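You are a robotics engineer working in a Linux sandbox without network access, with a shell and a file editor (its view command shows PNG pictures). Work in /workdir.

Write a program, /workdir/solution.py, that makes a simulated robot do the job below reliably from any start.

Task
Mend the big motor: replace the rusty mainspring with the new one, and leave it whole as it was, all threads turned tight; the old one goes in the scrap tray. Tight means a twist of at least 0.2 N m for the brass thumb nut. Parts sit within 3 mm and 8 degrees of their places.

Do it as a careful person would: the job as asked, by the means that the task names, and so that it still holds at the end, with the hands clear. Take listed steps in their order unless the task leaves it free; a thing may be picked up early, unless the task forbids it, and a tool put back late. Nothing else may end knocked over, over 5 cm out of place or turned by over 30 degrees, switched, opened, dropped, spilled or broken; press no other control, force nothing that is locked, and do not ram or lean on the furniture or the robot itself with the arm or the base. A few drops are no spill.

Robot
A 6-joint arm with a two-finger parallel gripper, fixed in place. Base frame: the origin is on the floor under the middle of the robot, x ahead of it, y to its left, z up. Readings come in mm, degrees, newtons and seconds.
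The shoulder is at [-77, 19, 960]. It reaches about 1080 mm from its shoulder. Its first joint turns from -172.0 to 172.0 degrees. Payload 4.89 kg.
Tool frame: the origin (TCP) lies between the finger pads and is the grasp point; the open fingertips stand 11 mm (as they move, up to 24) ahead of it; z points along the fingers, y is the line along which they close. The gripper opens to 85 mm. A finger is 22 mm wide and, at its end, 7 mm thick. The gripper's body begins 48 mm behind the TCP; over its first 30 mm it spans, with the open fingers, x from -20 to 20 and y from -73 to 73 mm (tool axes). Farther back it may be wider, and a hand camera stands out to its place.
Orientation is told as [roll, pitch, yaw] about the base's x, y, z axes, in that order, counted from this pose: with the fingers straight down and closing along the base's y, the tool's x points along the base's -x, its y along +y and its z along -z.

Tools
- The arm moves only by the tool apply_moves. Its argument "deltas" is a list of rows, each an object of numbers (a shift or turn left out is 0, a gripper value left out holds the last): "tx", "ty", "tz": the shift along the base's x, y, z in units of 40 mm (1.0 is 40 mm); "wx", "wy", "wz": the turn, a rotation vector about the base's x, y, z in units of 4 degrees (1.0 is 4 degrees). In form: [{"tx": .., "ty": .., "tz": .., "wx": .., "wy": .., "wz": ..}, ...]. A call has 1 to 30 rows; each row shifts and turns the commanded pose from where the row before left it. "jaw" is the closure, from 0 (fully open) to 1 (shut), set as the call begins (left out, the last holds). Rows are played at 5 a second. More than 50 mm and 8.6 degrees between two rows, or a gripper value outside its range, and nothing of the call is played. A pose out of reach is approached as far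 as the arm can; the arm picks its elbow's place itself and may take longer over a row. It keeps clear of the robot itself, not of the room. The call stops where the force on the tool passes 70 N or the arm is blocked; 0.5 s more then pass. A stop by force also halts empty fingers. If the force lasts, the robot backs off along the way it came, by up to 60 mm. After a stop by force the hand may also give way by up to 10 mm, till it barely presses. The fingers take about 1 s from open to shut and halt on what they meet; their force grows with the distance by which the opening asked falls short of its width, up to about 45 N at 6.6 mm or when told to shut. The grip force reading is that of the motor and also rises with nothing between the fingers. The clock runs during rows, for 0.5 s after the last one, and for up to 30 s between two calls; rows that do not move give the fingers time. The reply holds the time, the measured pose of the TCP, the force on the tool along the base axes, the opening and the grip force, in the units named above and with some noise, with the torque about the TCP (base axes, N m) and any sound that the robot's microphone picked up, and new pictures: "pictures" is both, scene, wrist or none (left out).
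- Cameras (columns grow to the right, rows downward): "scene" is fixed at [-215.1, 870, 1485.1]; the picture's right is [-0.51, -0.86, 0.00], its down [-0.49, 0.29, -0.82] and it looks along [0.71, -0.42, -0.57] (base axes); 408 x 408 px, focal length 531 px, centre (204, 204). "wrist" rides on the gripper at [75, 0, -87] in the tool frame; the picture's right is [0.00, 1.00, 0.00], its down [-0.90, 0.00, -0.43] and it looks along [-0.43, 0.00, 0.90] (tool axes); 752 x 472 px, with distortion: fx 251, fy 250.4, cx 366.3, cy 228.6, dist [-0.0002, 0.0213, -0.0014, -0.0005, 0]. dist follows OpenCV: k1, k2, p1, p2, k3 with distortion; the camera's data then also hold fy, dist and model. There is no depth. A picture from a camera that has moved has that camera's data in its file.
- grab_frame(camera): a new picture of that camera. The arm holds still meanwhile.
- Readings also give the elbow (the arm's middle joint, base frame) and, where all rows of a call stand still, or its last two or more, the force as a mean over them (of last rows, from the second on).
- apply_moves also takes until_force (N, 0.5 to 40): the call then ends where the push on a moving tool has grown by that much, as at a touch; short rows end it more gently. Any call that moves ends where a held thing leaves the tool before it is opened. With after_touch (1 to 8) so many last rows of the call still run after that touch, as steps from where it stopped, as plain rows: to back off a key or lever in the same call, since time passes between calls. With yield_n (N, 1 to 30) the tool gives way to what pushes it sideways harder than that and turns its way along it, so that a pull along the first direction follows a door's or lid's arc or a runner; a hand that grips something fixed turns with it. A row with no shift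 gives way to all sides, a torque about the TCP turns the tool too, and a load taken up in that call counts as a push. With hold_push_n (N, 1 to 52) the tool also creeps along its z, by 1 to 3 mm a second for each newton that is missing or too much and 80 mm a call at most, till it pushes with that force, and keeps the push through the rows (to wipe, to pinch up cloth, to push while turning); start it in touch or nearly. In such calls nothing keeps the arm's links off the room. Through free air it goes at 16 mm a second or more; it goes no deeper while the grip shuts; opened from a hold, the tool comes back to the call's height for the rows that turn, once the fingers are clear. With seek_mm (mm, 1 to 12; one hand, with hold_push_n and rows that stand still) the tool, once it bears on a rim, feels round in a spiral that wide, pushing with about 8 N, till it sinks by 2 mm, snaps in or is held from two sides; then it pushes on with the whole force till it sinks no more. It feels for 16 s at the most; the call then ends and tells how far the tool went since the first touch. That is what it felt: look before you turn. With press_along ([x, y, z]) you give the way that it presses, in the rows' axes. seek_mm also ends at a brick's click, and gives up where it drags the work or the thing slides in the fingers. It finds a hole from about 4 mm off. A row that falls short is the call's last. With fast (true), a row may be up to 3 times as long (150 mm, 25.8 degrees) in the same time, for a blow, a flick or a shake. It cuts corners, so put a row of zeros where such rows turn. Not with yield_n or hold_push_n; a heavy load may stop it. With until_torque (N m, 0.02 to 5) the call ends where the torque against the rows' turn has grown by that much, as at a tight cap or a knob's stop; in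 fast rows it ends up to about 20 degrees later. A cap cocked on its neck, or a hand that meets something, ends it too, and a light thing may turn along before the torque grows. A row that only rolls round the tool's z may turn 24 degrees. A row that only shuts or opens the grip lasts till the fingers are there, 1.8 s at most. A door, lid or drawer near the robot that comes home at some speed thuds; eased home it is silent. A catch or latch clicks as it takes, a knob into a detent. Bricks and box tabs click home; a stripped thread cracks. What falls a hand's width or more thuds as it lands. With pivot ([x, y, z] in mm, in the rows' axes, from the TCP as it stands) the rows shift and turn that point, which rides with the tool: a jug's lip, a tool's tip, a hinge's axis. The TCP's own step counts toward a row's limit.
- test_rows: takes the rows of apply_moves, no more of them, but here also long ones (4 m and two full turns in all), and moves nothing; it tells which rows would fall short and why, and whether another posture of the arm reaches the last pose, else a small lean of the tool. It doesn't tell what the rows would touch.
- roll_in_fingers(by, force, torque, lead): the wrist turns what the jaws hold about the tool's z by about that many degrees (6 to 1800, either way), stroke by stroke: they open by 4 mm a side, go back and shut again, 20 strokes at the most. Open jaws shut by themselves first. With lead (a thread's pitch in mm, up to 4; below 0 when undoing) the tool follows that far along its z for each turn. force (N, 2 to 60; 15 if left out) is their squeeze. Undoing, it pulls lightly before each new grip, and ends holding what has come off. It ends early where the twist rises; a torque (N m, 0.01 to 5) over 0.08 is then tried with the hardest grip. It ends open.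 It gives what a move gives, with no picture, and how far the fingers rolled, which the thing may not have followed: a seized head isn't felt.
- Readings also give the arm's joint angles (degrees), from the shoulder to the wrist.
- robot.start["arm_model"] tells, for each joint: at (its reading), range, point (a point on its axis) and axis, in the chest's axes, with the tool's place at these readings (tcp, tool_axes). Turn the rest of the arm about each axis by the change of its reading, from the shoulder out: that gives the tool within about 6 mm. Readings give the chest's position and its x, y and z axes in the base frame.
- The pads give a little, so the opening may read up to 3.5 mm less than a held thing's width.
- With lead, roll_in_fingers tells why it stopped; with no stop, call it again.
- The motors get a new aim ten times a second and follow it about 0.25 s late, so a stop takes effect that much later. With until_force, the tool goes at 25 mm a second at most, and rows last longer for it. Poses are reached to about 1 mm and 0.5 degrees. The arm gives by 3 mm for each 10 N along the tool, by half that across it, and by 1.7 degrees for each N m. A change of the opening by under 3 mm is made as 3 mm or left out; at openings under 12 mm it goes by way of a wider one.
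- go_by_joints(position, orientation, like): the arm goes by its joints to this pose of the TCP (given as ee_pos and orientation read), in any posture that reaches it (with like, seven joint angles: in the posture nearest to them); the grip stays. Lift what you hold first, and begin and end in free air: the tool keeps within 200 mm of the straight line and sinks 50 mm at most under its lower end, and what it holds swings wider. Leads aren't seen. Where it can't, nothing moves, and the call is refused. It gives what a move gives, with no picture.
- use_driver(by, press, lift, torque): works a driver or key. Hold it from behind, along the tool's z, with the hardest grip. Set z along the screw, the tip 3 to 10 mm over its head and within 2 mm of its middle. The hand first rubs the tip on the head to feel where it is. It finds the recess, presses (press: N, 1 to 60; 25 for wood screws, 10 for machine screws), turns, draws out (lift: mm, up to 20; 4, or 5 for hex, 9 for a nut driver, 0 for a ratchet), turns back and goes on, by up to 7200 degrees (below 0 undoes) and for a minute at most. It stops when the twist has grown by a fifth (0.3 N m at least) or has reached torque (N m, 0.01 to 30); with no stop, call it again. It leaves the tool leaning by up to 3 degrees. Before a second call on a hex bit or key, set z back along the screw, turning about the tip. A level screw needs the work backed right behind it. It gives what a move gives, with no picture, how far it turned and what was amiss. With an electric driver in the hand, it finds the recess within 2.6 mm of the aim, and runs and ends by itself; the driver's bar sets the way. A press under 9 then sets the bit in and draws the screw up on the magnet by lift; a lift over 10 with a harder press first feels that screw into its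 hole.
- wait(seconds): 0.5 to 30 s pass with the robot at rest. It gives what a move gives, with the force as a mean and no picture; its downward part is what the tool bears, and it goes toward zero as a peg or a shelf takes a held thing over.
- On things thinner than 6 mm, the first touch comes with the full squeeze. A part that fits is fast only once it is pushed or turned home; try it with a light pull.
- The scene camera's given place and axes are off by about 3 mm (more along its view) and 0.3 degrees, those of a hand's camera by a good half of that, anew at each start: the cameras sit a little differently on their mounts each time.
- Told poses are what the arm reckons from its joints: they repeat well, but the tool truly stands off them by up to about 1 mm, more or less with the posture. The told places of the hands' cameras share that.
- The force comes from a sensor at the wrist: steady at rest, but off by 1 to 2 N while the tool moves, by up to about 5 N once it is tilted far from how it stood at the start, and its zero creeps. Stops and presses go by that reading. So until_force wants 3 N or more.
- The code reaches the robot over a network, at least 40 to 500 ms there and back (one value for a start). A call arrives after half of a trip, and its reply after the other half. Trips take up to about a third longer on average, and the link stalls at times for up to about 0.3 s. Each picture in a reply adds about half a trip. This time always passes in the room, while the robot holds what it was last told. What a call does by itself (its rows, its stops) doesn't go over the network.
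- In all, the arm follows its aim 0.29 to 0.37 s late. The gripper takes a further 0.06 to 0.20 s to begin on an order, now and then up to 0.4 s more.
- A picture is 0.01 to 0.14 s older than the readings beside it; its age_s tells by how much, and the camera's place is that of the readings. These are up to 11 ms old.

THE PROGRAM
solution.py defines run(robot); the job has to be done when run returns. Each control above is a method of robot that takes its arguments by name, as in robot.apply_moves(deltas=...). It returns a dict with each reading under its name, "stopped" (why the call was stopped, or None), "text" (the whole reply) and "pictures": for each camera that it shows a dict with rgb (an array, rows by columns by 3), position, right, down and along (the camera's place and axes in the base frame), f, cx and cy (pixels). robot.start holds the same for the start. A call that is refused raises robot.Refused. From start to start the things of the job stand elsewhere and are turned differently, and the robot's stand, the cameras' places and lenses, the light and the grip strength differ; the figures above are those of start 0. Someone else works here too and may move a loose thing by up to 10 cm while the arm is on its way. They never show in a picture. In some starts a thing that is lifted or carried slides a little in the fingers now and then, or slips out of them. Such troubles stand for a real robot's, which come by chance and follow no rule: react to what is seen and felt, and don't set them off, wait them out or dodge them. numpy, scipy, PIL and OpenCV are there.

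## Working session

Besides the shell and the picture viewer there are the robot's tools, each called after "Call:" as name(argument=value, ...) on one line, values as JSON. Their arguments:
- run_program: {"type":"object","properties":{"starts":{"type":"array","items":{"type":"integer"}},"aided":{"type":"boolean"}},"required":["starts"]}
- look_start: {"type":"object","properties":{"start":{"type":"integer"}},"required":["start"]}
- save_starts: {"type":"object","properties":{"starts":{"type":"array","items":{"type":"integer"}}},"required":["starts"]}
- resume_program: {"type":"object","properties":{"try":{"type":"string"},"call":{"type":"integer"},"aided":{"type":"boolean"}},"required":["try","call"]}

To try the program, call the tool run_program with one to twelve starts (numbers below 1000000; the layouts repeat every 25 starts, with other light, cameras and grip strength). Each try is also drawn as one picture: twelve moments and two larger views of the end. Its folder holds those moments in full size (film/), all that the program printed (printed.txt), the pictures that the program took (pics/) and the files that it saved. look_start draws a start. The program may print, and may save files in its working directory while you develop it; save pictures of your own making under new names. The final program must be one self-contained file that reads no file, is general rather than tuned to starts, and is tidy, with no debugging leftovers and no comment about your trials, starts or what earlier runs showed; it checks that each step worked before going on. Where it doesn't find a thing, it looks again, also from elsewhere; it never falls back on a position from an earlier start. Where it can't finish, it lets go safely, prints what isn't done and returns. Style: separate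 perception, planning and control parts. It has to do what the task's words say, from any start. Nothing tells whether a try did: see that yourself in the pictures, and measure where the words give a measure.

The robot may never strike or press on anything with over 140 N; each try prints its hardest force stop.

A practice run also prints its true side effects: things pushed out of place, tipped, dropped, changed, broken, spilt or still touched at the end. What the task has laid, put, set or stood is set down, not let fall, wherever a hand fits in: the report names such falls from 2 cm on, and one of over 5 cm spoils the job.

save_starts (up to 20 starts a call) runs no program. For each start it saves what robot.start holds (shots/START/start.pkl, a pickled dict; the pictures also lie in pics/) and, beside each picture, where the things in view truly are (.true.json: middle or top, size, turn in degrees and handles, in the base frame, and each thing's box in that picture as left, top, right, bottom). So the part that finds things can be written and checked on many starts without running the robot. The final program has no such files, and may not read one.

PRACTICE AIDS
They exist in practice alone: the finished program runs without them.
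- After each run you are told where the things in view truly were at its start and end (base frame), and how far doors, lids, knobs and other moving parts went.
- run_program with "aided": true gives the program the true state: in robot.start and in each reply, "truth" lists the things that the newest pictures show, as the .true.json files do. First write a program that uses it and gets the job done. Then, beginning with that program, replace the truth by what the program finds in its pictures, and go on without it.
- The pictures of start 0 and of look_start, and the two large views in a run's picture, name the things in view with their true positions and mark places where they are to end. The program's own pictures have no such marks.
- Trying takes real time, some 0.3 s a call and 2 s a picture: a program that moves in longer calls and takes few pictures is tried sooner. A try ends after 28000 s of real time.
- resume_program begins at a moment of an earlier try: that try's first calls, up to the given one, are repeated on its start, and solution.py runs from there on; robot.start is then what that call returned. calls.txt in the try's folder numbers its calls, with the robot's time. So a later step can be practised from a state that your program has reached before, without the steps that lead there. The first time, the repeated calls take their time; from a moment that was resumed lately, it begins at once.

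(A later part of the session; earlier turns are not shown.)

```bash
cd /workdir; cat dev/trace.py | head -60; for s in 44 1; do echo == $s; grep -v "^ *$" runs/024_start$s/trace.txt | awk '/CHAOS/{f=1} f' | cut -c1-220 | head -90; done
```

```text
import sys, traceback
_LOG = []; _REC = [None]
def _f(x):
    if isinstance(x, Place): return '(%.1f %.1f %.1f y%.2f)' % (*x.foot, wrap(x.yaw))
    if isinstance(x, Pose): return '[%.1f %.1f %.1f y%.1f l%.0f]' % (*x.position, wrap(x.yaw), x.lean)
    if isinstance(x, Part): return x.name
    if isinstance(x, Lie): return '<%.1f %.1f %.1f tilt %.0f to %.0f>' % (*x.middle, x.tilt, bearing(x.axis))
    if isinstance(x, (float, np.floating)): return '%.2f' % x
    if isinstance(x, np.ndarray): return str(x.round(1).tolist())
    if isinstance(x, (tuple, list)): return '(' + ' '.join(map(_f, x[:6])) + ')' if len(x) < 20 else '..'
    if isinstance(x, (Job, Arm, View, Hold)) or callable(x): return ''
    return str(x)
def _say(*a):
    r = _REC[0]; _LOG.append('%4d %5.0fs ' % (len(r.log) - 1, r.log[-1][2].get('t', 0)) + ' '.join(map(str, a)))
def _wrap(owner, name, enter=False, after=None):
    fn = owner[name] if isinstance(owner, dict) else getattr(owner, name)
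    def w(*a, **k):
        if enter: _say('>', name, _f(a))
        r = fn(*a, **k)
        if after: after(r, *a, **k)
        elif not enter: _say(' ', name, _f(a), '->', _f(r))
        return r
    if isinstance(owner, dict): owner[name] = w
    else: setattr(owner, name, w)
_SIGHTS = []
_wrap(Bench, 'update', after=lambda r, b, v: _say('  survey'))
_TRUE = {'winding knob': 'black winding knob', 'first thumb nut': 'brass thumb nut', 'second thumb nut': 'brass thumb nut', 'top plate': 'green top plate', 'train wheel': 'brass train wheel'}
def _truth(part, foot):
    t = [x for x in _REC[0].log[-1][2].get('truth', []) if x['name'] == _TRUE.get(part.name, part.name) and 'centre' in x]
    if not t: return ''
    x = min(t, key=lambda x: flat(np.array(x['centre']) - foot))
    return 'TRUE d=%s tilt %s yaw %s' % (_f(np.array(x['centre']) - foot - UP * part.height / 2), x['tilt'], x['yaw'])
def _sight(r, view, part, guess, search, **k):
    p, s = match(view, part.edges, r or guess, 1.5 if r else search, cell=0.25 if r or part is not PLATE else .6)
    _SIGHTS.append((len(_REC[0].log) - 1, part.name, guess.foot, guess.yaw, search, r and r.foot, s))
    _say('   sight', part.name, 'score %.2f' % s, 'moved ' + _f(r.foot - guess.foot) + ' yaw %.2f' % wrap(r.yaw - guess.yaw) if r else 'NONE', _truth(part, (r or guess).foot))
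_LIES = []; _FITS = []
_wrap(LieFinder, 'refine', after=lambda r, f, *a: _FITS.append((f.score(r), r)))
def _lie(r, finder, line):
    views, part = finder.views, finder.part
    fits = sorted(_FITS, key=lambda f: -f[0]); _FITS.clear()
    n = len(_REC[0].log) - 1
    _LIES.append((n, part.name, line, [v.rgb for v in views] and [i for i in range(n + 1) if any(_REC[0].log[i][2].get('pictures', {}).get('wrist', {}).get('rgb') is v.rgb for v in views)]))
    _say('   lie', part.name, _f(r), 'fits', ' '.join('%.2f/%.0f' % (s, l.tilt) for s, l in fits[:4]), _truth(part, fits[0][1].middle - UP * part.height / 2))
_wrap(LieFinder, 'find_near', after=_lie)
_wrap(globals(), 'new_things', after=lambda r, *a: _say('   new things', _f(r)))
_wrap(globals(), 'stray_grasps', after=lambda r, *a: _say('   stray grasp', _f(r[0][0]), 'width', _f(r[0][1]), 'hold lean', r[0][2].lean, _f(r[0][2].foot)))
for n in ('take_off', 'scrap', 'put_on', 'park', 'recover', 'find', 'screw_down', 'set_right', 'turn_over', 'find_stray'):
    if hasattr(Job, n): _wrap(Job, n, True)
for n in ('feel_top', 'measure_hold', 'lower_onto'): _wrap(Job, n)
for n in ('sight_motor', 'fit_mount', 'sight_tray', 'choose_spot', 'choose_grasp', 'choose_scrap_spot', 'sight_fallen_plate', 'turning_over'): _wrap(globals(), n)
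_wrap(globals(), 'sight_part', after=_sight)
_wrap(Job, 'track_motor', after=lambda r, j: _say('  motor', _f(j.motor)))
_wrap(Arm, 'feel', after=lambda r, a, *x, **k: (r or a.hold) and _say('    feel', _f(x), r, _f(a.position), 'foot ' + _f(a.held_place) if a.hold else '', 'w', a.opening))
_wrap(Arm, 'roll', after=lambda r, a, *x, **k: _say('    roll', a.reply.get('fingers rolled'), r, _f(a.position), a.reply['orientation'], a.opening))
_TW = []
_wrap(Arm, 'twist', after=lambda r, a, *x: _TW.append(r))
_wrap(Job, 'tighten', after=lambda r, j, *n: (_say('    twists', _TW[:]), _TW.clear()))
_play = Arm.play
== 44
 141   708s CHAOS drop u -112 v -52
 141   708s > recover ( the top plate slipped out of the fingers)
 142   710s > take_off ( top plate)
 142   710s > find ( top plate)
 144   712s    sight top plate score 0.14 NONE TRUE d=[1.3, -4.1, 6.3] tilt 17 yaw -50.0
 146   720s   survey
 146   720s   sight_tray ( [540.6, 583.5, 760.7] 0.20) -> None
 148   726s    sight top plate score 0.30 NONE TRUE d=[-1.1, -0.2, 6.3] tilt 17 yaw -50.0
 150   733s   survey
 150   733s   sight_tray ( [540.6, 583.5, 760.7] 0.20) -> None
 158   748s   sight_fallen_plate ((   ) (426.9 623.3 760.7 y131.37)) -> <427.2 624.1 770.4 tilt 91 to 131>
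 158   748s   choose_grasp (top plate (427.2 624.1 764.4 y130.88) (540.6 583.5 760.7 y-45.07) ) -> [427.2 624.1 785.9 y-49.1 l0]
 158   748s   choose_grasp (top plate (407.6 646.8 764.0 y130.88) (540.6 583.5 760.7 y-45.07) ) -> [407.6 646.8 785.5 y-49.1 l0]
 158   748s   choose_grasp (top plate (446.8 601.4 764.8 y130.88) (540.6 583.5 760.7 y-45.07) ) -> [446.8 601.4 786.2 y-49.1 l0]
 158   748s   choose_grasp (top plate (387.9 669.4 763.7 y130.88) (540.6 583.5 760.7 y-45.07) ) -> [387.9 669.4 785.1 y-49.1 l0]
 158   748s   choose_grasp (top plate (466.5 578.7 765.1 y130.88) (540.6 583.5 760.7 y-45.07) ) -> [466.5 578.7 786.6 y-49.1 l0]
 158   748s > set_right ( top plate <427.2 624.1 770.4 tilt 91 to 131> (([427.2 624.1 785.9 y-49.1 l0] 50.70 ) ([407.6 646.8 785.5 y-49.1 l0] 50.70 ) ([387.9 669.4 785.1 y-49.1 l0] 50.70 ) ([446.8 601.4 786.2 y-49.1 l0] 
 166   772s     feel ([0.0, 0.0, 84.8] 12.00 3.00) False [427.3, 623.8, 869.7] foot (427.4 623.8 847.3 y130.70) w 52.0
 166   772s > park ()
 166   772s   choose_spot ( (540.6 583.5 760.7 y-45.07)  ) -> (696.1 597.5 760.7 y-45.07)
 169   784s     feel ([-0.0, -0.0, -37.0] 4.00 4.00) False [696.9, 598.4, 790.7] foot (696.9 598.3 768.3 y-45.00) w 51.6
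 170   787s     feel ([-0.0, -0.0, -18.0] 4.00 1.00) True [697.0, 598.7, 786.9] foot (697.0 598.7 764.5 y-45.00) w 51.6
 170   787s   lower_onto ( (696.1 597.5 760.7 y-45.07)) -> 3.82
 175   796s    sight top plate score 0.83 moved [2.5, 1.8, 0.0] yaw 0.07 TRUE d=[0.4, -0.6, -0.7] tilt 0 yaw 135.0
 177   803s   motor (540.6 583.8 760.7 y-45.04)
 177   803s > find ( top plate)
 179   809s    sight top plate score 0.83 moved [0.0, 0.1, 0.0] yaw -0.01 TRUE d=[0.4, -0.6, -0.7] tilt 0 yaw 135.0
 179   809s   choose_grasp (top plate (699.6 600.6 760.7 y134.99) (540.6 583.8 760.7 y-45.04) ) -> [699.6 600.6 782.1 y-45.0 l0]
 186   830s    sight top plate score 0.84 moved [-0.1, -0.1, 0.0] yaw 0.02 TRUE d=[0.5, -0.5, -0.7] tilt 0 yaw 135.0
 190   839s    sight top plate score 0.84 moved [0.0, -0.5, 0.0] yaw 0.01 TRUE d=[0.4, -0.0, -0.7] tilt 0 yaw 135.0
 192   846s    sight top plate score 0.81 moved [0.1, -0.1, 0.0] yaw 0.13 TRUE d=[0.4, -0.5, -1.3] tilt 0 yaw 135.0
 192   846s   measure_hold () -> 0.17
 196   863s CHAOS drop u -89 v -53
 196   863s > recover ( the top plate slipped out of the fingers)
 197   864s > take_off ( top plate)
 197   864s > find ( top plate)
 199   867s    sight top plate score 0.10 NONE TRUE d=[-2.3, -6.7, 6.3] tilt 17 yaw -40.0
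 201   875s   survey
 201   875s   sight_tray ( [540.6, 583.8, 760.7] 0.20) -> None
 203   881s    sight top plate score 0.44 NONE TRUE d=[-2.4, -1.8, 6.3] tilt 17 yaw -40.0
 205   889s   survey
 205   889s   sight_tray ( [540.6, 583.8, 760.7] 0.20) -> None
 213   904s   sight_fallen_plate ((   ) (439.4 603.8 760.7 y139.32)) -> <438.5 603.5 770.6 tilt 91 to 140>
 213   904s   choose_grasp (top plate (438.5 603.5 764.6 y139.99) (540.6 583.8 760.7 y-45.04) ) -> [438.5 603.5 786.1 y-40.0 l0]
 213   904s   choose_grasp (top plate (415.6 622.8 764.2 y139.99) (540.6 583.8 760.7 y-45.04) ) -> [415.6 622.8 785.6 y-40.0 l0]
 213   904s   choose_grasp (top plate (461.5 584.2 765.0 y139.99) (540.6 583.8 760.7 y-45.04) ) -> [461.5 584.2 786.5 y-40.0 l0]
 213   904s   choose_grasp (top plate (392.6 642.1 763.7 y139.99) (540.6 583.8 760.7 y-45.04) ) -> [392.6 642.1 785.2 y-40.0 l0]
 213   904s   choose_grasp (top plate (484.5 564.9 765.5 y139.99) (540.6 583.8 760.7 y-45.04) ) -> [484.5 564.9 787.0 y-40.0 l0]
 213   904s > set_right ( top plate <438.5 603.5 770.6 tilt 91 to 140> (([438.5 603.5 786.1 y-40.0 l0] 50.70 ) ([415.6 622.8 785.6 y-40.0 l0] 50.70 ) ([392.6 642.1 785.2 y-40.0 l0] 50.70 ) ([461.5 584.2 786.5 y-40.0 l0] 
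 221   925s PRINT the fingers did not close on the top plate; trying again
 221   925s > recover ( the fingers did not close on the top plate)
 223   930s > take_off ( top plate)
 223   930s > find ( top plate)
 225   938s    sight top plate score 0.10 NONE TRUE d=[-8.3, -14.7, 6.3] tilt 17 yaw -40.0
 227   946s   survey
 227   946s   sight_tray ( [540.6, 583.8, 760.7] 0.20) -> None
 229   951s    sight top plate score 0.42 NONE TRUE d=[-1.1, -0.8, 6.3] tilt 17 yaw -40.0
 231   959s   survey
 231   959s   sight_tray ( [540.6, 583.8, 760.7] 0.20) -> None
 239   974s   sight_fallen_plate ((   ) (432.3 594.9 760.7 y139.94)) -> <432.0 595.6 770.6 tilt 90 to 140>
 239   974s   choose_grasp (top plate (432.0 595.6 764.6 y140.18) (540.6 583.8 760.7 y-45.04) ) -> [432.0 595.6 786.0 y-39.8 l0]
 239   974s   choose_grasp (top plate (408.9 614.8 764.3 y140.18) (540.6 583.8 760.7 y-45.04) ) -> [408.9 614.8 785.8 y-39.8 l0]
 239   974s   choose_grasp (top plate (455.0 576.4 764.8 y140.18) (540.6 583.8 760.7 y-45.04) ) -> [455.0 576.4 786.2 y-39.8 l0]
 239   974s   choose_grasp (top plate (385.9 634.0 764.1 y140.18) (540.6 583.8 760.7 y-45.04) ) -> [385.9 634.0 785.6 y-39.8 l0]
 239   974s   choose_grasp (top plate (478.1 557.2 765.0 y140.18) (540.6 583.8 760.7 y-45.04) ) -> [478.1 557.2 786.5 y-39.8 l0]
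 239   974s > set_right ( top plate <432.0 595.6 770.6 tilt 90 to 140> (([432.0 595.6 786.0 y-39.8 l0] 50.70 ) ([408.9 614.8 785.8 y-39.8 l0] 50.70 ) ([385.9 634.0 785.6 y-39.8 l0] 50.70 ) ([455.0 576.4 786.2 y-39.8 l0] 
 244   994s     feel ([0.0, 0.0, 83.8] 12.00 3.00) False [408.8, 615.4, 869.8] foot (431.8 596.2 847.9 y140.00) w 52.4
 244   994s > park ()
 244   994s   choose_spot ( (540.6 583.8 760.7 y-45.04)  ) -> (696.2 597.8 760.7 y-45.04)
 247  1005s     feel ([-0.0, -0.0, -37.0] 4.00 4.00) False [717.3, 576.8, 790.8] foot (696.0 598.0 769.0 y-45.00) w 52.4
 248  1008s     feel ([-0.0, -0.0, -18.0] 4.00 1.00) True [717.4, 576.8, 786.8] foot (696.2 598.0 764.9 y-45.10) w 52.4
 248  1008s   lower_onto ( (696.2 597.8 760.7 y-45.04)) -> 4.28
 253  1017s    sight top plate score 0.83 moved [1.3, 2.0, 0.0] yaw -0.49 TRUE d=[0.5, 0.1, -0.7] tilt 0 yaw 135.0
 255  1024s   motor (540.6 583.6 760.7 y-44.94)
 255  1024s > find ( top plate)
 257  1030s    sight top plate score 0.84 moved [-0.2, 0.3, 0.0] yaw 0.01 TRUE d=[0.6, -0.2, -0.7] tilt 0 yaw 135.0
 257  1030s   choose_grasp (top plate (697.4 600.2 760.7 y134.49) (540.6 583.6 760.7 y-44.94) ) -> [697.4 600.2 782.1 y-45.5 l0]
 264  1051s    sight top plate score 0.83 moved [0.2, -0.4, 0.0] yaw 0.00 TRUE d=[0.4, 0.1, -0.7] tilt 0 yaw 135.0
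 266  1057s    sight top plate score 0.84 moved [0.2, -0.0, 0.0] yaw -0.01 TRUE d=[0.2, 0.2, -0.7] tilt 0 yaw 135.0
 268  1064s    sight top plate score 0.79 moved [-0.1, 0.2, 0.0] yaw -0.20 TRUE d=[0.4, -0.2, -1.5] tilt 0 yaw 135.0
 268  1064s   measure_hold () -> 0.20
 272  1081s CHAOS drop u -52 v 27
 272  1081s > recover ( the top plate slipped out of the fingers)
 273  1082s > take_off ( top plate)
 273  1082s > find ( top plate)
 275  1085s    sight top plate score 0.08 NONE TRUE d=[21.2, 21.9, 6.3] tilt 17 yaw -26.0
 277  1094s   survey
 277  1094s   sight_tray ( [540.6, 583.6, 760.7] 0.20) -> None
 279  1100s    sight top plate score 0.34 NONE TRUE d=[-1.5, -0.7, 6.3] tilt 17 yaw -26.0
 281  1108s   survey
== 1
 146   698s CHAOS drop u 108 v 37
 146   698s > recover ( the top plate slipped out of the fingers)
 147   699s > take_off ( top plate)
 147   699s > find ( top plate)
 149   702s    sight top plate score 0.10 NONE TRUE d=[1.2, 2.1, 8.7] tilt 22 yaw -50.0
 151   709s   survey
 151   709s   sight_tray ( [540.8, 725.1, 760.3] 0.20) -> (746.7 511.0 760.3 y135.00)
 153   714s    sight top plate score 0.38 NONE TRUE d=[1.5, -0.6, 8.7] tilt 22 yaw -50.0
 155   722s   survey
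 155   722s   sight_tray ( [540.8, 725.1, 760.3] 0.20) -> (747.5 510.3 760.3 y135.00)
 163   735s   sight_fallen_plate ((   ) (642.8 677.7 760.3 y129.81)) -> <643.6 677.2 773.3 tilt 91 to 129>
 163   735s   choose_grasp (top plate (643.6 677.2 767.3 y129.49) (540.8 725.1 760.3 y-45.06) ) -> [643.6 677.2 788.8 y-50.5 l0]
 163   735s   choose_grasp (top plate (624.6 700.4 766.9 y129.49) (540.8 725.1 760.3 y-45.06) ) -> [625.8 698.9 789.8 y129.5 l8]
 163   735s   choose_grasp (top plate (662.7 654.1 767.7 y129.49) (540.8 725.1 760.3 y-45.06) ) -> [662.7 654.1 789.2 y-50.5 l0]
 163   735s   choose_grasp (top plate (605.5 723.5 766.6 y129.49) (540.8 725.1 760.3 y-45.06) ) -> [606.7 722.1 789.4 y129.5 l8]
 163   735s   choose_grasp (top plate (681.8 630.9 768.1 y129.49) (540.8 725.1 760.3 y-45.06) ) -> [681.8 630.9 789.6 y-50.5 l0]
 163   735s > set_right ( top plate <643.6 677.2 773.3 tilt 91 to 129> (([643.6 677.2 788.8 y-50.5 l0] 50.70 ) ([662.7 654.1 789.2 y-50.5 l0] 50.70 ) ([681.8 630.9 789.6 y-50.5 l0] 50.70 ) ([625.8 698.9 789.8 y129.5 l8] 
 171   757s     feel ([0.0, 0.0, 82.2] 12.00 3.00) False [644.0, 677.4, 869.4] foot (643.9 677.3 847.0 y129.40) w 51.7
 171   757s > park ()
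 171   757s   choose_spot ( (540.8 725.1 760.3 y-45.06)  ) -> (427.7 682.8 760.3 y-45.06)
 174   768s     feel ([-0.0, -0.0, -37.0] 4.00 4.00) False [428.3, 683.3, 791.0] foot (428.4 683.3 768.6 y-44.80) w 51.7
 175   770s     feel ([-0.0, -0.0, -18.0] 4.00 1.00) True [428.5, 683.4, 788.5] foot (428.5 683.4 766.1 y-44.80) w 51.7
 175   770s   lower_onto ( (427.7 682.8 760.3 y-45.06)) -> 5.79
 180   778s    sight top plate score 0.87 moved [-2.5, -2.6, 0.0] yaw 0.27 TRUE d=[0.1, 0.1, -0.3] tilt 0 yaw 135.0
 182   785s   motor (540.8 725.0 760.3 y-45.06)
 182   785s > find ( top plate)
 184   790s    sight top plate score 0.87 moved [-0.1, -0.1, 0.0] yaw 0.03 TRUE d=[0.2, 0.2, -0.3] tilt 0 yaw 135.0
 184   790s   choose_grasp (top plate (425.8 680.8 760.3 y135.23) (540.8 725.0 760.3 y-45.06) ) -> [425.8 680.8 781.7 y-44.8 l0]
 187   804s    sight top plate score 0.87 moved [-0.2, 0.6, 0.0] yaw -0.01 TRUE d=[0.4, -0.3, -0.3] tilt 0 yaw 135.0
 189   810s    sight top plate score 0.83 moved [0.2, -0.4, 0.0] yaw -0.01 TRUE d=[0.2, 0.0, -0.3] tilt 0 yaw 135.0
 191   817s    sight top plate score 0.82 moved [0.4, -0.3, 0.0] yaw 0.01 TRUE d=[0.2, -0.0, -0.3] tilt 0 yaw 135.0
 191   817s   measure_hold () -> 0.53
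 195   829s CHAOS drop u -105 v 36
 195   829s > recover ( the top plate slipped out of the fingers)
 196   831s > take_off ( top plate)
 196   831s > find ( top plate)
 198   836s    sight top plate score 0.00 NONE TRUE d=[-22.2, 11.2, 31.7] tilt 25 yaw 143.0
 200   843s   survey
 200   843s   sight_tray ( [540.8, 725.0, 760.3] 0.20) -> None
 202   846s    sight top plate score 0.08 NONE TRUE d=[-11.3, -7.5, 31.7] tilt 25 yaw 143.0
 204   853s   survey
 204   853s   sight_tray ( [540.8, 725.0, 760.3] 0.20) -> None
 212   866s   sight_fallen_plate ((   ) (467.0 815.3 760.3 y155.70)) -> <456.2 810.4 794.9 tilt 117 to 141>
 212   866s   choose_grasp (top plate (456.2 810.4 788.9 y140.98) (540.8 725.0 760.3 y-45.06) ) -> [457.6 809.2 811.8 y141.0 l8]
 212   866s   choose_grasp (top plate (435.4 827.2 775.2 y140.98) (540.8 725.0 760.3 y-45.06) ) -> [438.2 825.0 798.8 y141.0 l14]
 212   866s   choose_grasp (top plate (476.9 793.6 802.6 y140.98) (540.8 725.0 760.3 y-45.06) ) -> [476.9 793.6 824.1 y-39.0 l0]
 212   866s   choose_grasp (top plate (414.7 844.0 761.5 y140.98) (540.8 725.0 760.3 y-45.06) ) -> [417.4 841.8 785.1 y141.0 l14]
 212   866s   choose_grasp (top plate (497.7 776.8 816.3 y140.98) (540.8 725.0 760.3 y-45.06) ) -> [497.7 776.8 837.8 y-39.0 l0]
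 212   866s > set_right ( top plate <456.2 810.4 794.9 tilt 117 to 141> (([457.6 809.2 811.8 y141.0 l8] 50.70 ) ([438.2 825.0 798.8 y141.0 l14] 50.70 ) ([476.9 793.6 824.1 y-39.0 l0] 50.70 ) ([417.4 841.8 785.1 y141.0 l1
 218   886s     feel ([0.0, 0.0, 94.3] 12.00 3.00) False [457.8, 809.3, 904.0] foot (456.3 810.4 846.5 y141.11) w 50.8
 218   886s > park ()
 218   886s   choose_spot ( (540.8 725.0 760.3 y-45.06)  ) -> (427.6 682.7 760.3 y-45.06)
 224   903s     feel ([-0.0, -0.0, -37.0] 4.00 4.00) False [426.1, 683.5, 824.9] foot (427.4 682.2 767.4 y-45.10) w 50.8
 225   907s     feel ([-0.0, -0.0, -18.0] 4.00 1.00) False [426.3, 684.3, 810.5] foot (428.1 682.8 753.0 y-45.07) w 50.8
 225   907s   lower_onto ( (427.6 682.7 760.3 y-45.06)) -> -inf
 225   907s   choose_spot ( (540.8 725.0 760.3 y-45.06)  ) -> (625.4 484.5 760.3 y-45.06)
 229   918s     feel ([-0.0, -0.0, -37.0] 4.00 4.00) False [624.3, 486.2, 825.8] foot (625.6 484.9 768.3 y-45.10) w 50.8
 230   923s     feel ([-0.0, -0.0, -18.0] 4.00 1.00) True [623.8, 486.2, 810.6] foot (625.4 484.7 753.1 y-45.09) w 50.8
 230   923s   lower_onto ( (625.4 484.5 760.3 y-45.06)) -> -7.19
 230   923s   choose_spot ( (540.8 725.0 760.3 y-45.06)  ) -> (272.2 838.5 760.3 y134.94)
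 236   940s     feel ([-0.0, -0.0, -37.0] 4.00 4.00) False [273.5, 837.5, 826.1] foot (272.2 839.0 768.6 y134.97) w 50.8
 237   944s     feel ([-0.0, -0.0, -18.0] 4.00 1.00) False [274.1, 836.9, 810.6] foot (272.6 838.6 753.1 y134.99) w 50.8
 237   944s   lower_onto ( (272.2 838.5 760.3 y134.94)) -> -inf
 237   944s   choose_spot ( (540.8 725.0 760.3 y-45.06)  ) -> (519.4 576.6 760.3 y-45.06)
 243   962s     feel ([-0.0, -0.0, -37.0] 4.00 4.00) False [517.9, 577.7, 826.0] foot (519.4 576.5 768.5 y-44.97) w 50.8
 244   966s     feel ([-0.0, -0.0, -18.0] 4.00 1.00) True [518.3, 578.1, 810.5] foot (519.9 576.8 753.0 y-44.97) w 50.8
 244   966s   lower_onto ( (519.4 576.6 760.3 y-45.06)) -> -7.29
 244   966s PRINT the top plate could not be set down; trying again
 244   966s > recover ( the top plate could not be set down)
 244   966s > park ()
 244   966s   choose_spot ( (540.8 725.0 760.3 y-45.06)  ) -> (342.9 767.7 760.3 y-45.06)
 248   977s     feel ([-0.0, -0.0, -37.0] 4.00 4.00) False [342.4, 768.9, 825.6] foot (344.0 767.6 768.1 y-44.97) w 50.8
 249   982s     feel ([-0.0, -0.0, -18.0] 4.00 1.00) False [341.9, 769.0, 810.3] foot (343.7 767.5 752.8 y-44.97) w 50.8
 249   982s   lower_onto ( (342.9 767.7 760.3 y-45.06)) -> -inf
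 249   982s   choose_spot ( (540.8 725.0 760.3 y-45.06)  ) -> (696.0 413.7 760.3 y-45.06)
 253   994s     feel ([-0.0, -0.0, -37.0] 4.00 4.00) False [694.6, 415.3, 826.0] foot (695.8 414.1 768.5 y-44.80) w 50.8
 254   999s     feel ([-0.0, -0.0, -18.0] 4.00 1.00) True [695.0, 415.3, 810.7] foot (696.6 414.0 753.2 y-44.87) w 50.8
 254   999s   lower_onto ( (696.0 413.7 760.3 y-45.06)) -> -7.09
 254   999s PRINT Stopped: there is no free room on the bench for the top plate. Not done: find; toss; find; toss; find; toss; find.
 254   999s > recover ()
 254   999s > park ()
 255  1000s     feel ([0.0, 0.0, 2.1] 4.00) False [695.1, 415.2, 812.6] foot (696.2 414.0 755.1 y-44.81) w 50.8
```

```bash
cd /workdir; for s in 44 5 13 15 20; do echo == $s; grep -v "^ *$" runs/024_start$s/trace.txt | awk '/CHAOS/{f=1} f' | grep -E "CHAOS|PRINT|sight_fallen|turn|lower_onto|sight top plate score 0.[0-4]" | cut -c1-170 | head -48; done
```

```text
== 44
 141   708s CHAOS drop u -112 v -52
 144   712s    sight top plate score 0.14 NONE TRUE d=[1.3, -4.1, 6.3] tilt 17 yaw -50.0
 148   726s    sight top plate score 0.30 NONE TRUE d=[-1.1, -0.2, 6.3] tilt 17 yaw -50.0
 158   748s   sight_fallen_plate ((   ) (426.9 623.3 760.7 y131.37)) -> <427.2 624.1 770.4 tilt 91 to 131>
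 170   787s   lower_onto ( (696.1 597.5 760.7 y-45.07)) -> 3.82
 196   863s CHAOS drop u -89 v -53
 199   867s    sight top plate score 0.10 NONE TRUE d=[-2.3, -6.7, 6.3] tilt 17 yaw -40.0
 203   881s    sight top plate score 0.44 NONE TRUE d=[-2.4, -1.8, 6.3] tilt 17 yaw -40.0
 213   904s   sight_fallen_plate ((   ) (439.4 603.8 760.7 y139.32)) -> <438.5 603.5 770.6 tilt 91 to 140>
 221   925s PRINT the fingers did not close on the top plate; trying again
 225   938s    sight top plate score 0.10 NONE TRUE d=[-8.3, -14.7, 6.3] tilt 17 yaw -40.0
 229   951s    sight top plate score 0.42 NONE TRUE d=[-1.1, -0.8, 6.3] tilt 17 yaw -40.0
 239   974s   sight_fallen_plate ((   ) (432.3 594.9 760.7 y139.94)) -> <432.0 595.6 770.6 tilt 90 to 140>
 248  1008s   lower_onto ( (696.2 597.8 760.7 y-45.04)) -> 4.28
 272  1081s CHAOS drop u -52 v 27
 275  1085s    sight top plate score 0.08 NONE TRUE d=[21.2, 21.9, 6.3] tilt 17 yaw -26.0
 279  1100s    sight top plate score 0.34 NONE TRUE d=[-1.5, -0.7, 6.3] tilt 17 yaw -26.0
 289  1123s   sight_fallen_plate ((   ) (546.4 661.7 760.7 y154.20)) -> <546.5 662.6 769.5 tilt 89 to 154>
 291  1132s PRINT the fingers met something on the way to the top plate; trying again
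 294  1142s    sight top plate score 0.08 NONE TRUE d=[21.2, 21.9, 6.3] tilt 17 yaw -26.0
 298  1157s    sight top plate score 0.31 NONE TRUE d=[-0.9, -0.1, 6.3] tilt 17 yaw -26.0
 308  1180s   sight_fallen_plate ((   ) (545.9 661.1 760.7 y154.98)) -> <546.3 662.7 769.5 tilt 89 to 154>
 320  1217s   lower_onto ( (349.6 675.3 760.7 y-44.94)) -> 2.66
 345  1293s CHAOS drop u -73 v -46
 348  1297s    sight top plate score 0.09 NONE TRUE d=[4.1, -13.0, 6.3] tilt 17 yaw -59.0
 352  1311s    sight top plate score 0.31 NONE TRUE d=[-2.0, -0.8, 6.3] tilt 17 yaw -59.0
 362  1334s   sight_fallen_plate ((   ) (463.1 589.8 760.7 y121.61)) -> <461.8 590.6 770.4 tilt 92 to 121>
 364  1344s PRINT the fingers met something on the way to the top plate; trying again
 367  1355s    sight top plate score 0.00 NONE TRUE d=[4.1, -13.0, 6.3] tilt 17 yaw -59.0
 371  1369s    sight top plate score 0.29 NONE TRUE d=[-1.9, -0.9, 6.3] tilt 17 yaw -59.0
 381  1391s   sight_fallen_plate ((   ) (463.1 589.6 760.7 y121.53)) -> <462.1 590.5 770.1 tilt 91 to 121>
 391  1428s   lower_onto ( (342.5 753.2 760.7 y-45.01)) -> 2.01
 419  1508s CHAOS drop u -124 v -25
 422  1512s    sight top plate score 0.06 NONE TRUE d=[-39.9, -25.4, -0.7] tilt 180 yaw -61.0
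 426  1527s    sight top plate score 0.22 NONE TRUE d=[-0.8, 0.3, -0.7] tilt 180 yaw -61.0
 436  1550s   sight_fallen_plate ((   ) (396.8 629.5 760.7 y119.20)) -> <396.1 633.1 757.4 tilt 94 to 119>
 446  1589s   lower_onto ( (689.1 590.6 760.7 y-44.98)) -> -inf
 451  1606s   lower_onto ( (363.8 802.7 760.7 y-44.98)) -> -inf
 456  1621s   lower_onto ( (476.9 774.4 760.7 y-44.98)) -> -inf
 461  1636s   lower_onto ( (293.0 788.5 760.7 y-44.98)) -> -inf
 461  1636s PRINT the top plate could not be set down; trying again
 466  1651s   lower_onto ( (257.7 710.7 760.7 y-44.98)) -> -inf
 471  1669s   lower_onto ( (731.6 505.8 760.7 y-44.98)) -> -inf
 476  1685s   lower_onto ( (675.1 293.6 760.7 y-44.98)) -> -inf
 476  1685s PRINT Stopped: there is no free room on the bench for the top plate. Not done: find.
== 5
 144   693s CHAOS drop u 104 v -52
 147   697s    sight top plate score 0.11 NONE TRUE d=[9.0, 4.3, 15.4] tilt 5 yaw -48.0
 151   711s    sight top plate score 0.12 NONE TRUE d=[-1.4, -4.4, 15.4] tilt 5 yaw -48.0
 161   732s   sight_fallen_plate ((   ) (517.9 552.2 760.6 y130.60)) -> <516.7 549.8 780.7 tilt 90 to 132>
 171   765s   lower_onto ( (308.2 817.0 760.6 y-45.16)) -> 5.84
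 197   839s CHAOS drop u -58 v -50
 200   843s    sight top plate score 0.05 NONE TRUE d=[-0.3, -9.1, 8.4] tilt 22 yaw -33.0
 204   857s    sight top plate score 0.35 NONE TRUE d=[-2.3, -1.6, 8.4] tilt 22 yaw -33.0
 214   878s   sight_fallen_plate ((   ) (396.4 650.1 760.6 y145.92)) -> <395.0 648.2 774.1 tilt 91 to 147>
 222   898s PRINT the fingers did not close on the top plate; trying again
 226   910s    sight top plate score 0.05 NONE TRUE d=[-5.3, -16.1, 6.4] tilt 17 yaw -30.0
 230   922s    sight top plate score 0.41 NONE TRUE d=[-2.3, -0.1, 6.4] tilt 17 yaw -30.0
 240   944s   sight_fallen_plate ((   ) (391.2 642.4 760.6 y149.04)) -> <390.9 642.1 771.8 tilt 91 to 150>
 248   975s   lower_onto ( (329.0 809.8 760.6 y-45.16)) -> 4.74
 269  1036s PRINT the top plate slipped out of the fingers; trying again
 289  1101s CHAOS drop u 59 v -54
 292  1104s    sight top plate score 0.12 NONE TRUE d=[0.7, 1.3, 15.4] tilt 5 yaw -44.0
 296  1117s    sight top plate score 0.13 NONE TRUE d=[-6.2, -6.4, 15.4] tilt 5 yaw -44.0
 306  1139s   sight_fallen_plate ((   ) (477.3 580.3 760.6 y135.00)) -> <475.0 576.4 780.3 tilt 91 to 135>
 318  1175s   lower_onto ( (328.9 809.7 760.6 y-45.09)) -> 3.88
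 339  1243s CHAOS drop u -127 v -53
 342  1246s    sight top plate score 0.34 NONE TRUE d=[0.6, -5.6, 6.4] tilt 17 yaw -46.0
 346  1260s    sight top plate score 0.27 NONE TRUE d=[-1.0, 1.1, 6.4] tilt 17 yaw -46.0
 356  1281s   sight_fallen_plate ((   ) (344.3 701.4 760.6 y133.99)) -> <343.8 701.2 771.3 tilt 92 to 134>
 366  1316s   lower_onto ( (357.2 823.9 760.6 y-45.07)) -> 2.97
 387  1382s CHAOS drop u -68 v 10
 390  1386s    sight top plate score 0.08 NONE TRUE d=[44.7, 36.5, 6.4] tilt 163 yaw -45.0
 394  1399s    sight top plate score 0.19 NONE TRUE d=[0.4, 0.4, 6.4] tilt 163 yaw -45.0
 404  1420s   sight_fallen_plate ((   ) (476.1 745.1 760.6 y136.33)) -> <477.7 744.8 768.3 tilt 92 to 134>
 406  1430s PRINT the fingers met something on the way to the top plate; trying again
 409  1440s    sight top plate score 0.08 NONE TRUE d=[44.7, 36.5, 6.4] tilt 163 yaw -45.0
 413  1454s    sight top plate score 0.27 NONE TRUE d=[-0.6, -0.3, 6.4] tilt 163 yaw -45.0
 423  1475s   sight_fallen_plate ((   ) (476.5 745.4 760.6 y136.11)) -> <477.7 744.7 768.3 tilt 91 to 134>
 432  1509s   lower_onto ( (307.2 816.4 760.6 y-44.98)) -> 1.49
 437  1518s    sight top plate score 0.22 NONE TRUE d=[1.8, -0.9, -0.6] tilt 180 yaw 135.0
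 439  1523s > turn_over ( (308.7 814.8 760.6 y-45.45))
 439  1523s PRINT there is no room to turn the top plate over; trying again
 439  1523s > recover ( there is no room to turn the top plate over)
 441  1527s    sight top plate score 0.23 NONE TRUE d=[1.8, -0.9, -0.6] tilt 180 yaw 135.0
 445  1539s    sight top plate score 0.24 NONE TRUE d=[-0.6, 1.6, -0.6] tilt 180 yaw 135.0
 455  1560s   sight_fallen_plate ((   ) (308.7 813.5 760.6 y134.52)) -> <308.5 817.2 756.6 tilt 94 to 134>
 466  1599s   lower_onto ( (222.4 774.0 760.6 y-44.98)) -> -inf
 471  1616s   lower_onto ( (625.5 653.9 760.6 y-44.98)) -> -inf
 476  1632s   lower_onto ( (349.7 618.5 760.6 y-44.98)) -> -inf
 481  1648s   lower_onto ( (632.7 335.7 760.6 y-44.98)) -> -inf
 481  1648s PRINT the top plate could not be set down; trying again
 485  1659s   lower_onto ( (646.7 576.2 760.6 y-44.98)) -> 12.90
 490  1676s   lower_onto ( (279.0 689.2 760.6 y-44.98)) -> -7.30
== 13
 149   716s CHAOS drop u -69 v 53
 152   719s    sight top plate score 0.18 NONE TRUE d=[6.8, 0.7, 6.3] tilt 17 yaw -49.0
 156   732s    sight top plate score 0.35 NONE TRUE d=[4.4, 4.5, 6.3] tilt 17 yaw -49.0
 166   753s   sight_fallen_plate ((   ) (535.6 739.5 760.7 y130.45)) -> <536.7 740.3 772.5 tilt 90 to 130>
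 178   789s   lower_onto ( (350.5 845.4 760.7 y-45.14)) -> 5.68
 202   859s CHAOS drop u -105 v -48
 205   862s    sight top plate score 0.18 NONE TRUE d=[-10.4, -6.7, 8.3] tilt 17 yaw -48.0
 209   875s    sight top plate score 0.35 NONE TRUE d=[-2.0, -1.3, 8.3] tilt 17 yaw -48.0
 219   896s   sight_fallen_plate ((   ) (425.0 687.9 760.7 y132.14)) -> <424.0 687.0 773.7 tilt 88 to 133>
 228   928s   lower_onto ( (300.9 852.2 760.7 y-45.10)) -> 2.95
 250   995s CHAOS drop u -111 v -11
 253   998s    sight top plate score 0.09 NONE TRUE d=[-5.1, 2.5, 31.3] tilt 58 yaw -47.0
 257  1012s    sight top plate score 0.06 NONE TRUE d=[-2.6, -5.4, 31.3] tilt 58 yaw -47.0
 267  1033s   sight_fallen_plate ((   ) (454.3 734.5 760.7 y135.00)) -> <452.1 727.8 797.1 tilt 102 to 133>
 271  1047s PRINT the fingers did not close on the top plate; trying again
 275  1058s    sight top plate score 0.05 NONE TRUE d=[-30.1, -11.5, 18.3] tilt 176 yaw -50.0
 279  1071s    sight top plate score 0.24 NONE TRUE d=[-1.4, -1.9, 18.3] tilt 176 yaw -50.0
 289  1092s   sight_fallen_plate ((   ) (427.1 715.6 760.7 y130.56)) -> <427.7 714.9 778.1 tilt 90 to 130>
 298  1125s   lower_onto ( (286.9 866.7 760.7 y-45.11)) -> -1.15
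 303  1134s    sight top plate score 0.24 NONE TRUE d=[-0.1, -0.2, -0.7] tilt 180 yaw 135.0
 305  1139s > turn_over ( (287.8 866.6 760.7 y-45.55))
 305  1139s   turning_over ((287.8 866.6 760.7 y-45.55) (541.0 654.1 760.7 y-45.11)) -> ([336.0 817.4 784.9 y134.4 l25] [234.6 920.9 933.7 y-45.6 l-70])
 340  1257s CHAOS drop u 86 v -19
 345  1269s    sight top plate score 0.00 NONE TRUE d=[-13.2, -33.1, 18.3] tilt 175 yaw -27.0
 349  1284s    sight top plate score 0.17 NONE TRUE d=[3.1, -5.2, 18.3] tilt 175 yaw -27.0
 359  1304s   sight_fallen_plate ((   ) (583.9 558.5 760.7 y151.70)) -> <575.8 548.1 782.3 tilt 94 to 152>
 367  1334s   lower_onto ( (414.8 626.9 760.7 y-45.47)) -> -2.13
 372  1343s    sight top plate score 0.23 NONE TRUE d=[-1.3, 1.0, -0.7] tilt 180 yaw 135.0
 374  1348s > turn_over ( (414.7 627.6 760.7 y-45.32))
 374  1348s   turning_over ((414.7 627.6 760.7 y-45.32) (542.3 654.1 760.7 y-45.47)) -> ([366.3 676.6 784.9 y-45.3 l25] [361.3 681.6 933.7 y-45.3 l-70])
 409  1454s CHAOS drop u -124 v -45
 412  1458s    sight top plate score 0.29 NONE TRUE d=[-2.3, 0.0, 10.3] tilt 4 yaw -46.0
 416  1470s    sight top plate score 0.30 NONE TRUE d=[-5.7, -3.0, 10.3] tilt 4 yaw -46.0
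 426  1490s   sight_fallen_plate ((   ) (427.7 714.0 760.7 y135.00)) -> <424.2 711.6 775.4 tilt 93 to 135>
 435  1525s   lower_onto ( (289.4 853.9 760.7 y-45.45)) -> -4.40
 440  1533s PRINT The motor is mended.
== 15
 137   699s CHAOS drop u -113 v -32
 140   703s    sight top plate score 0.05 NONE TRUE d=[-9.2, 28.6, 9.6] tilt 23 yaw -60.0
 144   718s    sight top plate score 0.21 NONE TRUE d=[4.5, -11.0, 9.6] tilt 23 yaw -60.0
 154   740s   sight_fallen_plate ((   ) (498.8 744.1 759.4 y120.26)) -> <500.5 740.4 771.1 tilt 93 to 121>
 167   779s   lower_onto ( (364.6 774.5 759.4 y-45.11)) -> 2.31
 194   854s CHAOS drop u 83 v 47
 197   861s    sight top plate score 0.12 NONE TRUE d=[-5.2, 4.6, 7.6] tilt 17 yaw -36.0
 201   874s    sight top plate score 0.34 NONE TRUE d=[-0.1, 1.0, 7.6] tilt 17 yaw -36.0
 211   895s   sight_fallen_plate ((   ) (699.3 631.8 759.4 y143.84)) -> <705.4 638.1 765.3 tilt 93 to 140>
 211   895s PRINT the top plate is out of reach; trying again
 213   899s    sight top plate score 0.13 NONE TRUE d=[-5.2, 4.6, 7.6] tilt 17 yaw -36.0
 217   911s    sight top plate score 0.37 NONE TRUE d=[0.1, 1.0, 7.6] tilt 17 yaw -36.0
 227   932s   sight_fallen_plate ((   ) (699.1 632.0 759.4 y143.91)) -> <705.4 638.1 765.1 tilt 93 to 140>
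 227   932s PRINT the top plate is out of reach; trying again
 229   936s    sight top plate score 0.12 NONE TRUE d=[-5.2, 4.6, 7.6] tilt 17 yaw -36.0
 233   948s    sight top plate score 0.35 NONE TRUE d=[0.0, 1.0, 7.6] tilt 17 yaw -36.0
 243   969s   sight_fallen_plate ((   ) (699.1 632.0 759.4 y143.97)) -> <705.5 638.1 765.1 tilt 93 to 140>
 243   969s PRINT the top plate is out of reach; trying again
 245   973s    sight top plate score 0.13 NONE TRUE d=[-5.2, 4.6, 7.6] tilt 17 yaw -36.0
 249   986s    sight top plate score 0.34 NONE TRUE d=[0.1, 1.0, 7.6] tilt 17 yaw -36.0
 259  1007s   sight_fallen_plate ((   ) (699.1 631.8 759.4 y143.95)) -> <705.3 637.8 764.8 tilt 93 to 140>
 259  1007s PRINT the top plate is out of reach; trying again
 261  1010s    sight top plate score 0.13 NONE TRUE d=[-5.2, 4.6, 7.6] tilt 17 yaw -36.0
 265  1023s    sight top plate score 0.36 NONE TRUE d=[-0.2, 1.0, 7.6] tilt 17 yaw -36.0
 275  1044s   sight_fallen_plate ((   ) (698.9 631.9 759.4 y144.01)) -> <705.3 638.2 765.1 tilt 93 to 140>
 275  1044s PRINT the top plate is out of reach; trying again
 277  1048s    sight top plate score 0.12 NONE TRUE d=[-5.2, 4.6, 7.6] tilt 17 yaw -36.0
 281  1060s    sight top plate score 0.35 NONE TRUE d=[-0.1, 0.9, 7.6] tilt 17 yaw -36.0
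 291  1082s   sight_fallen_plate ((   ) (699.0 632.0 759.4 y143.97)) -> <705.3 638.3 764.8 tilt 94 to 140>
 291  1082s PRINT the top plate is out of reach; trying again
 293  1086s    sight top plate score 0.13 NONE TRUE d=[-5.2, 4.6, 7.6] tilt 17 yaw -36.0
 297  1098s    sight top plate score 0.35 NONE TRUE d=[-0.1, 0.9, 7.6] tilt 17 yaw -36.0
 307  1120s   sight_fallen_plate ((   ) (698.9 632.0 759.4 y143.81)) -> <705.2 638.1 765.1 tilt 93 to 140>
 307  1120s PRINT the top plate is out of reach; trying again
 309  1123s    sight top plate score 0.13 NONE TRUE d=[-5.2, 4.6, 7.6] tilt 17 yaw -36.0
 313  1136s    sight top plate score 0.36 NONE TRUE d=[-0.1, 1.0, 7.6] tilt 17 yaw -36.0
 323  1158s   sight_fallen_plate ((   ) (699.0 631.8 759.4 y143.91)) -> <705.7 637.9 765.2 tilt 93 to 140>
 323  1158s PRINT Stopped: the top plate is out of reach. Not done: find; toss; find; toss; find; toss; find.
== 20
 164   765s CHAOS drop u -112 v -42
 167   770s    sight top plate score 0.20 NONE TRUE d=[-7.8, 4.9, 11.0] tilt 10 yaw -47.0
 171   783s    sight top plate score 0.24 NONE TRUE d=[-4.1, -2.2, 11.0] tilt 10 yaw -47.0
 181   805s   sight_fallen_plate ((   ) (462.8 674.9 761.0 y135.00)) -> <459.2 675.2 775.8 tilt 99 to 134>
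 191   842s   lower_onto ( (342.9 838.0 761.0 y-44.99)) -> -inf
 196   859s   lower_onto ( (597.6 442.1 761.0 y-44.99)) -> -inf
 201   873s   lower_onto ( (505.6 534.0 761.0 y-44.99)) -> -inf
 206   889s   lower_onto ( (703.7 336.1 761.0 y-44.99)) -> -inf
 206   889s PRINT the top plate could not be set down; trying again
 211   907s   lower_onto ( (300.5 753.2 761.0 y-44.99)) -> -inf
 211   907s PRINT Stopped: there is no free room on the bench for the top plate. Not done: find; toss; find; toss; find; toss; find; toss; find.
```

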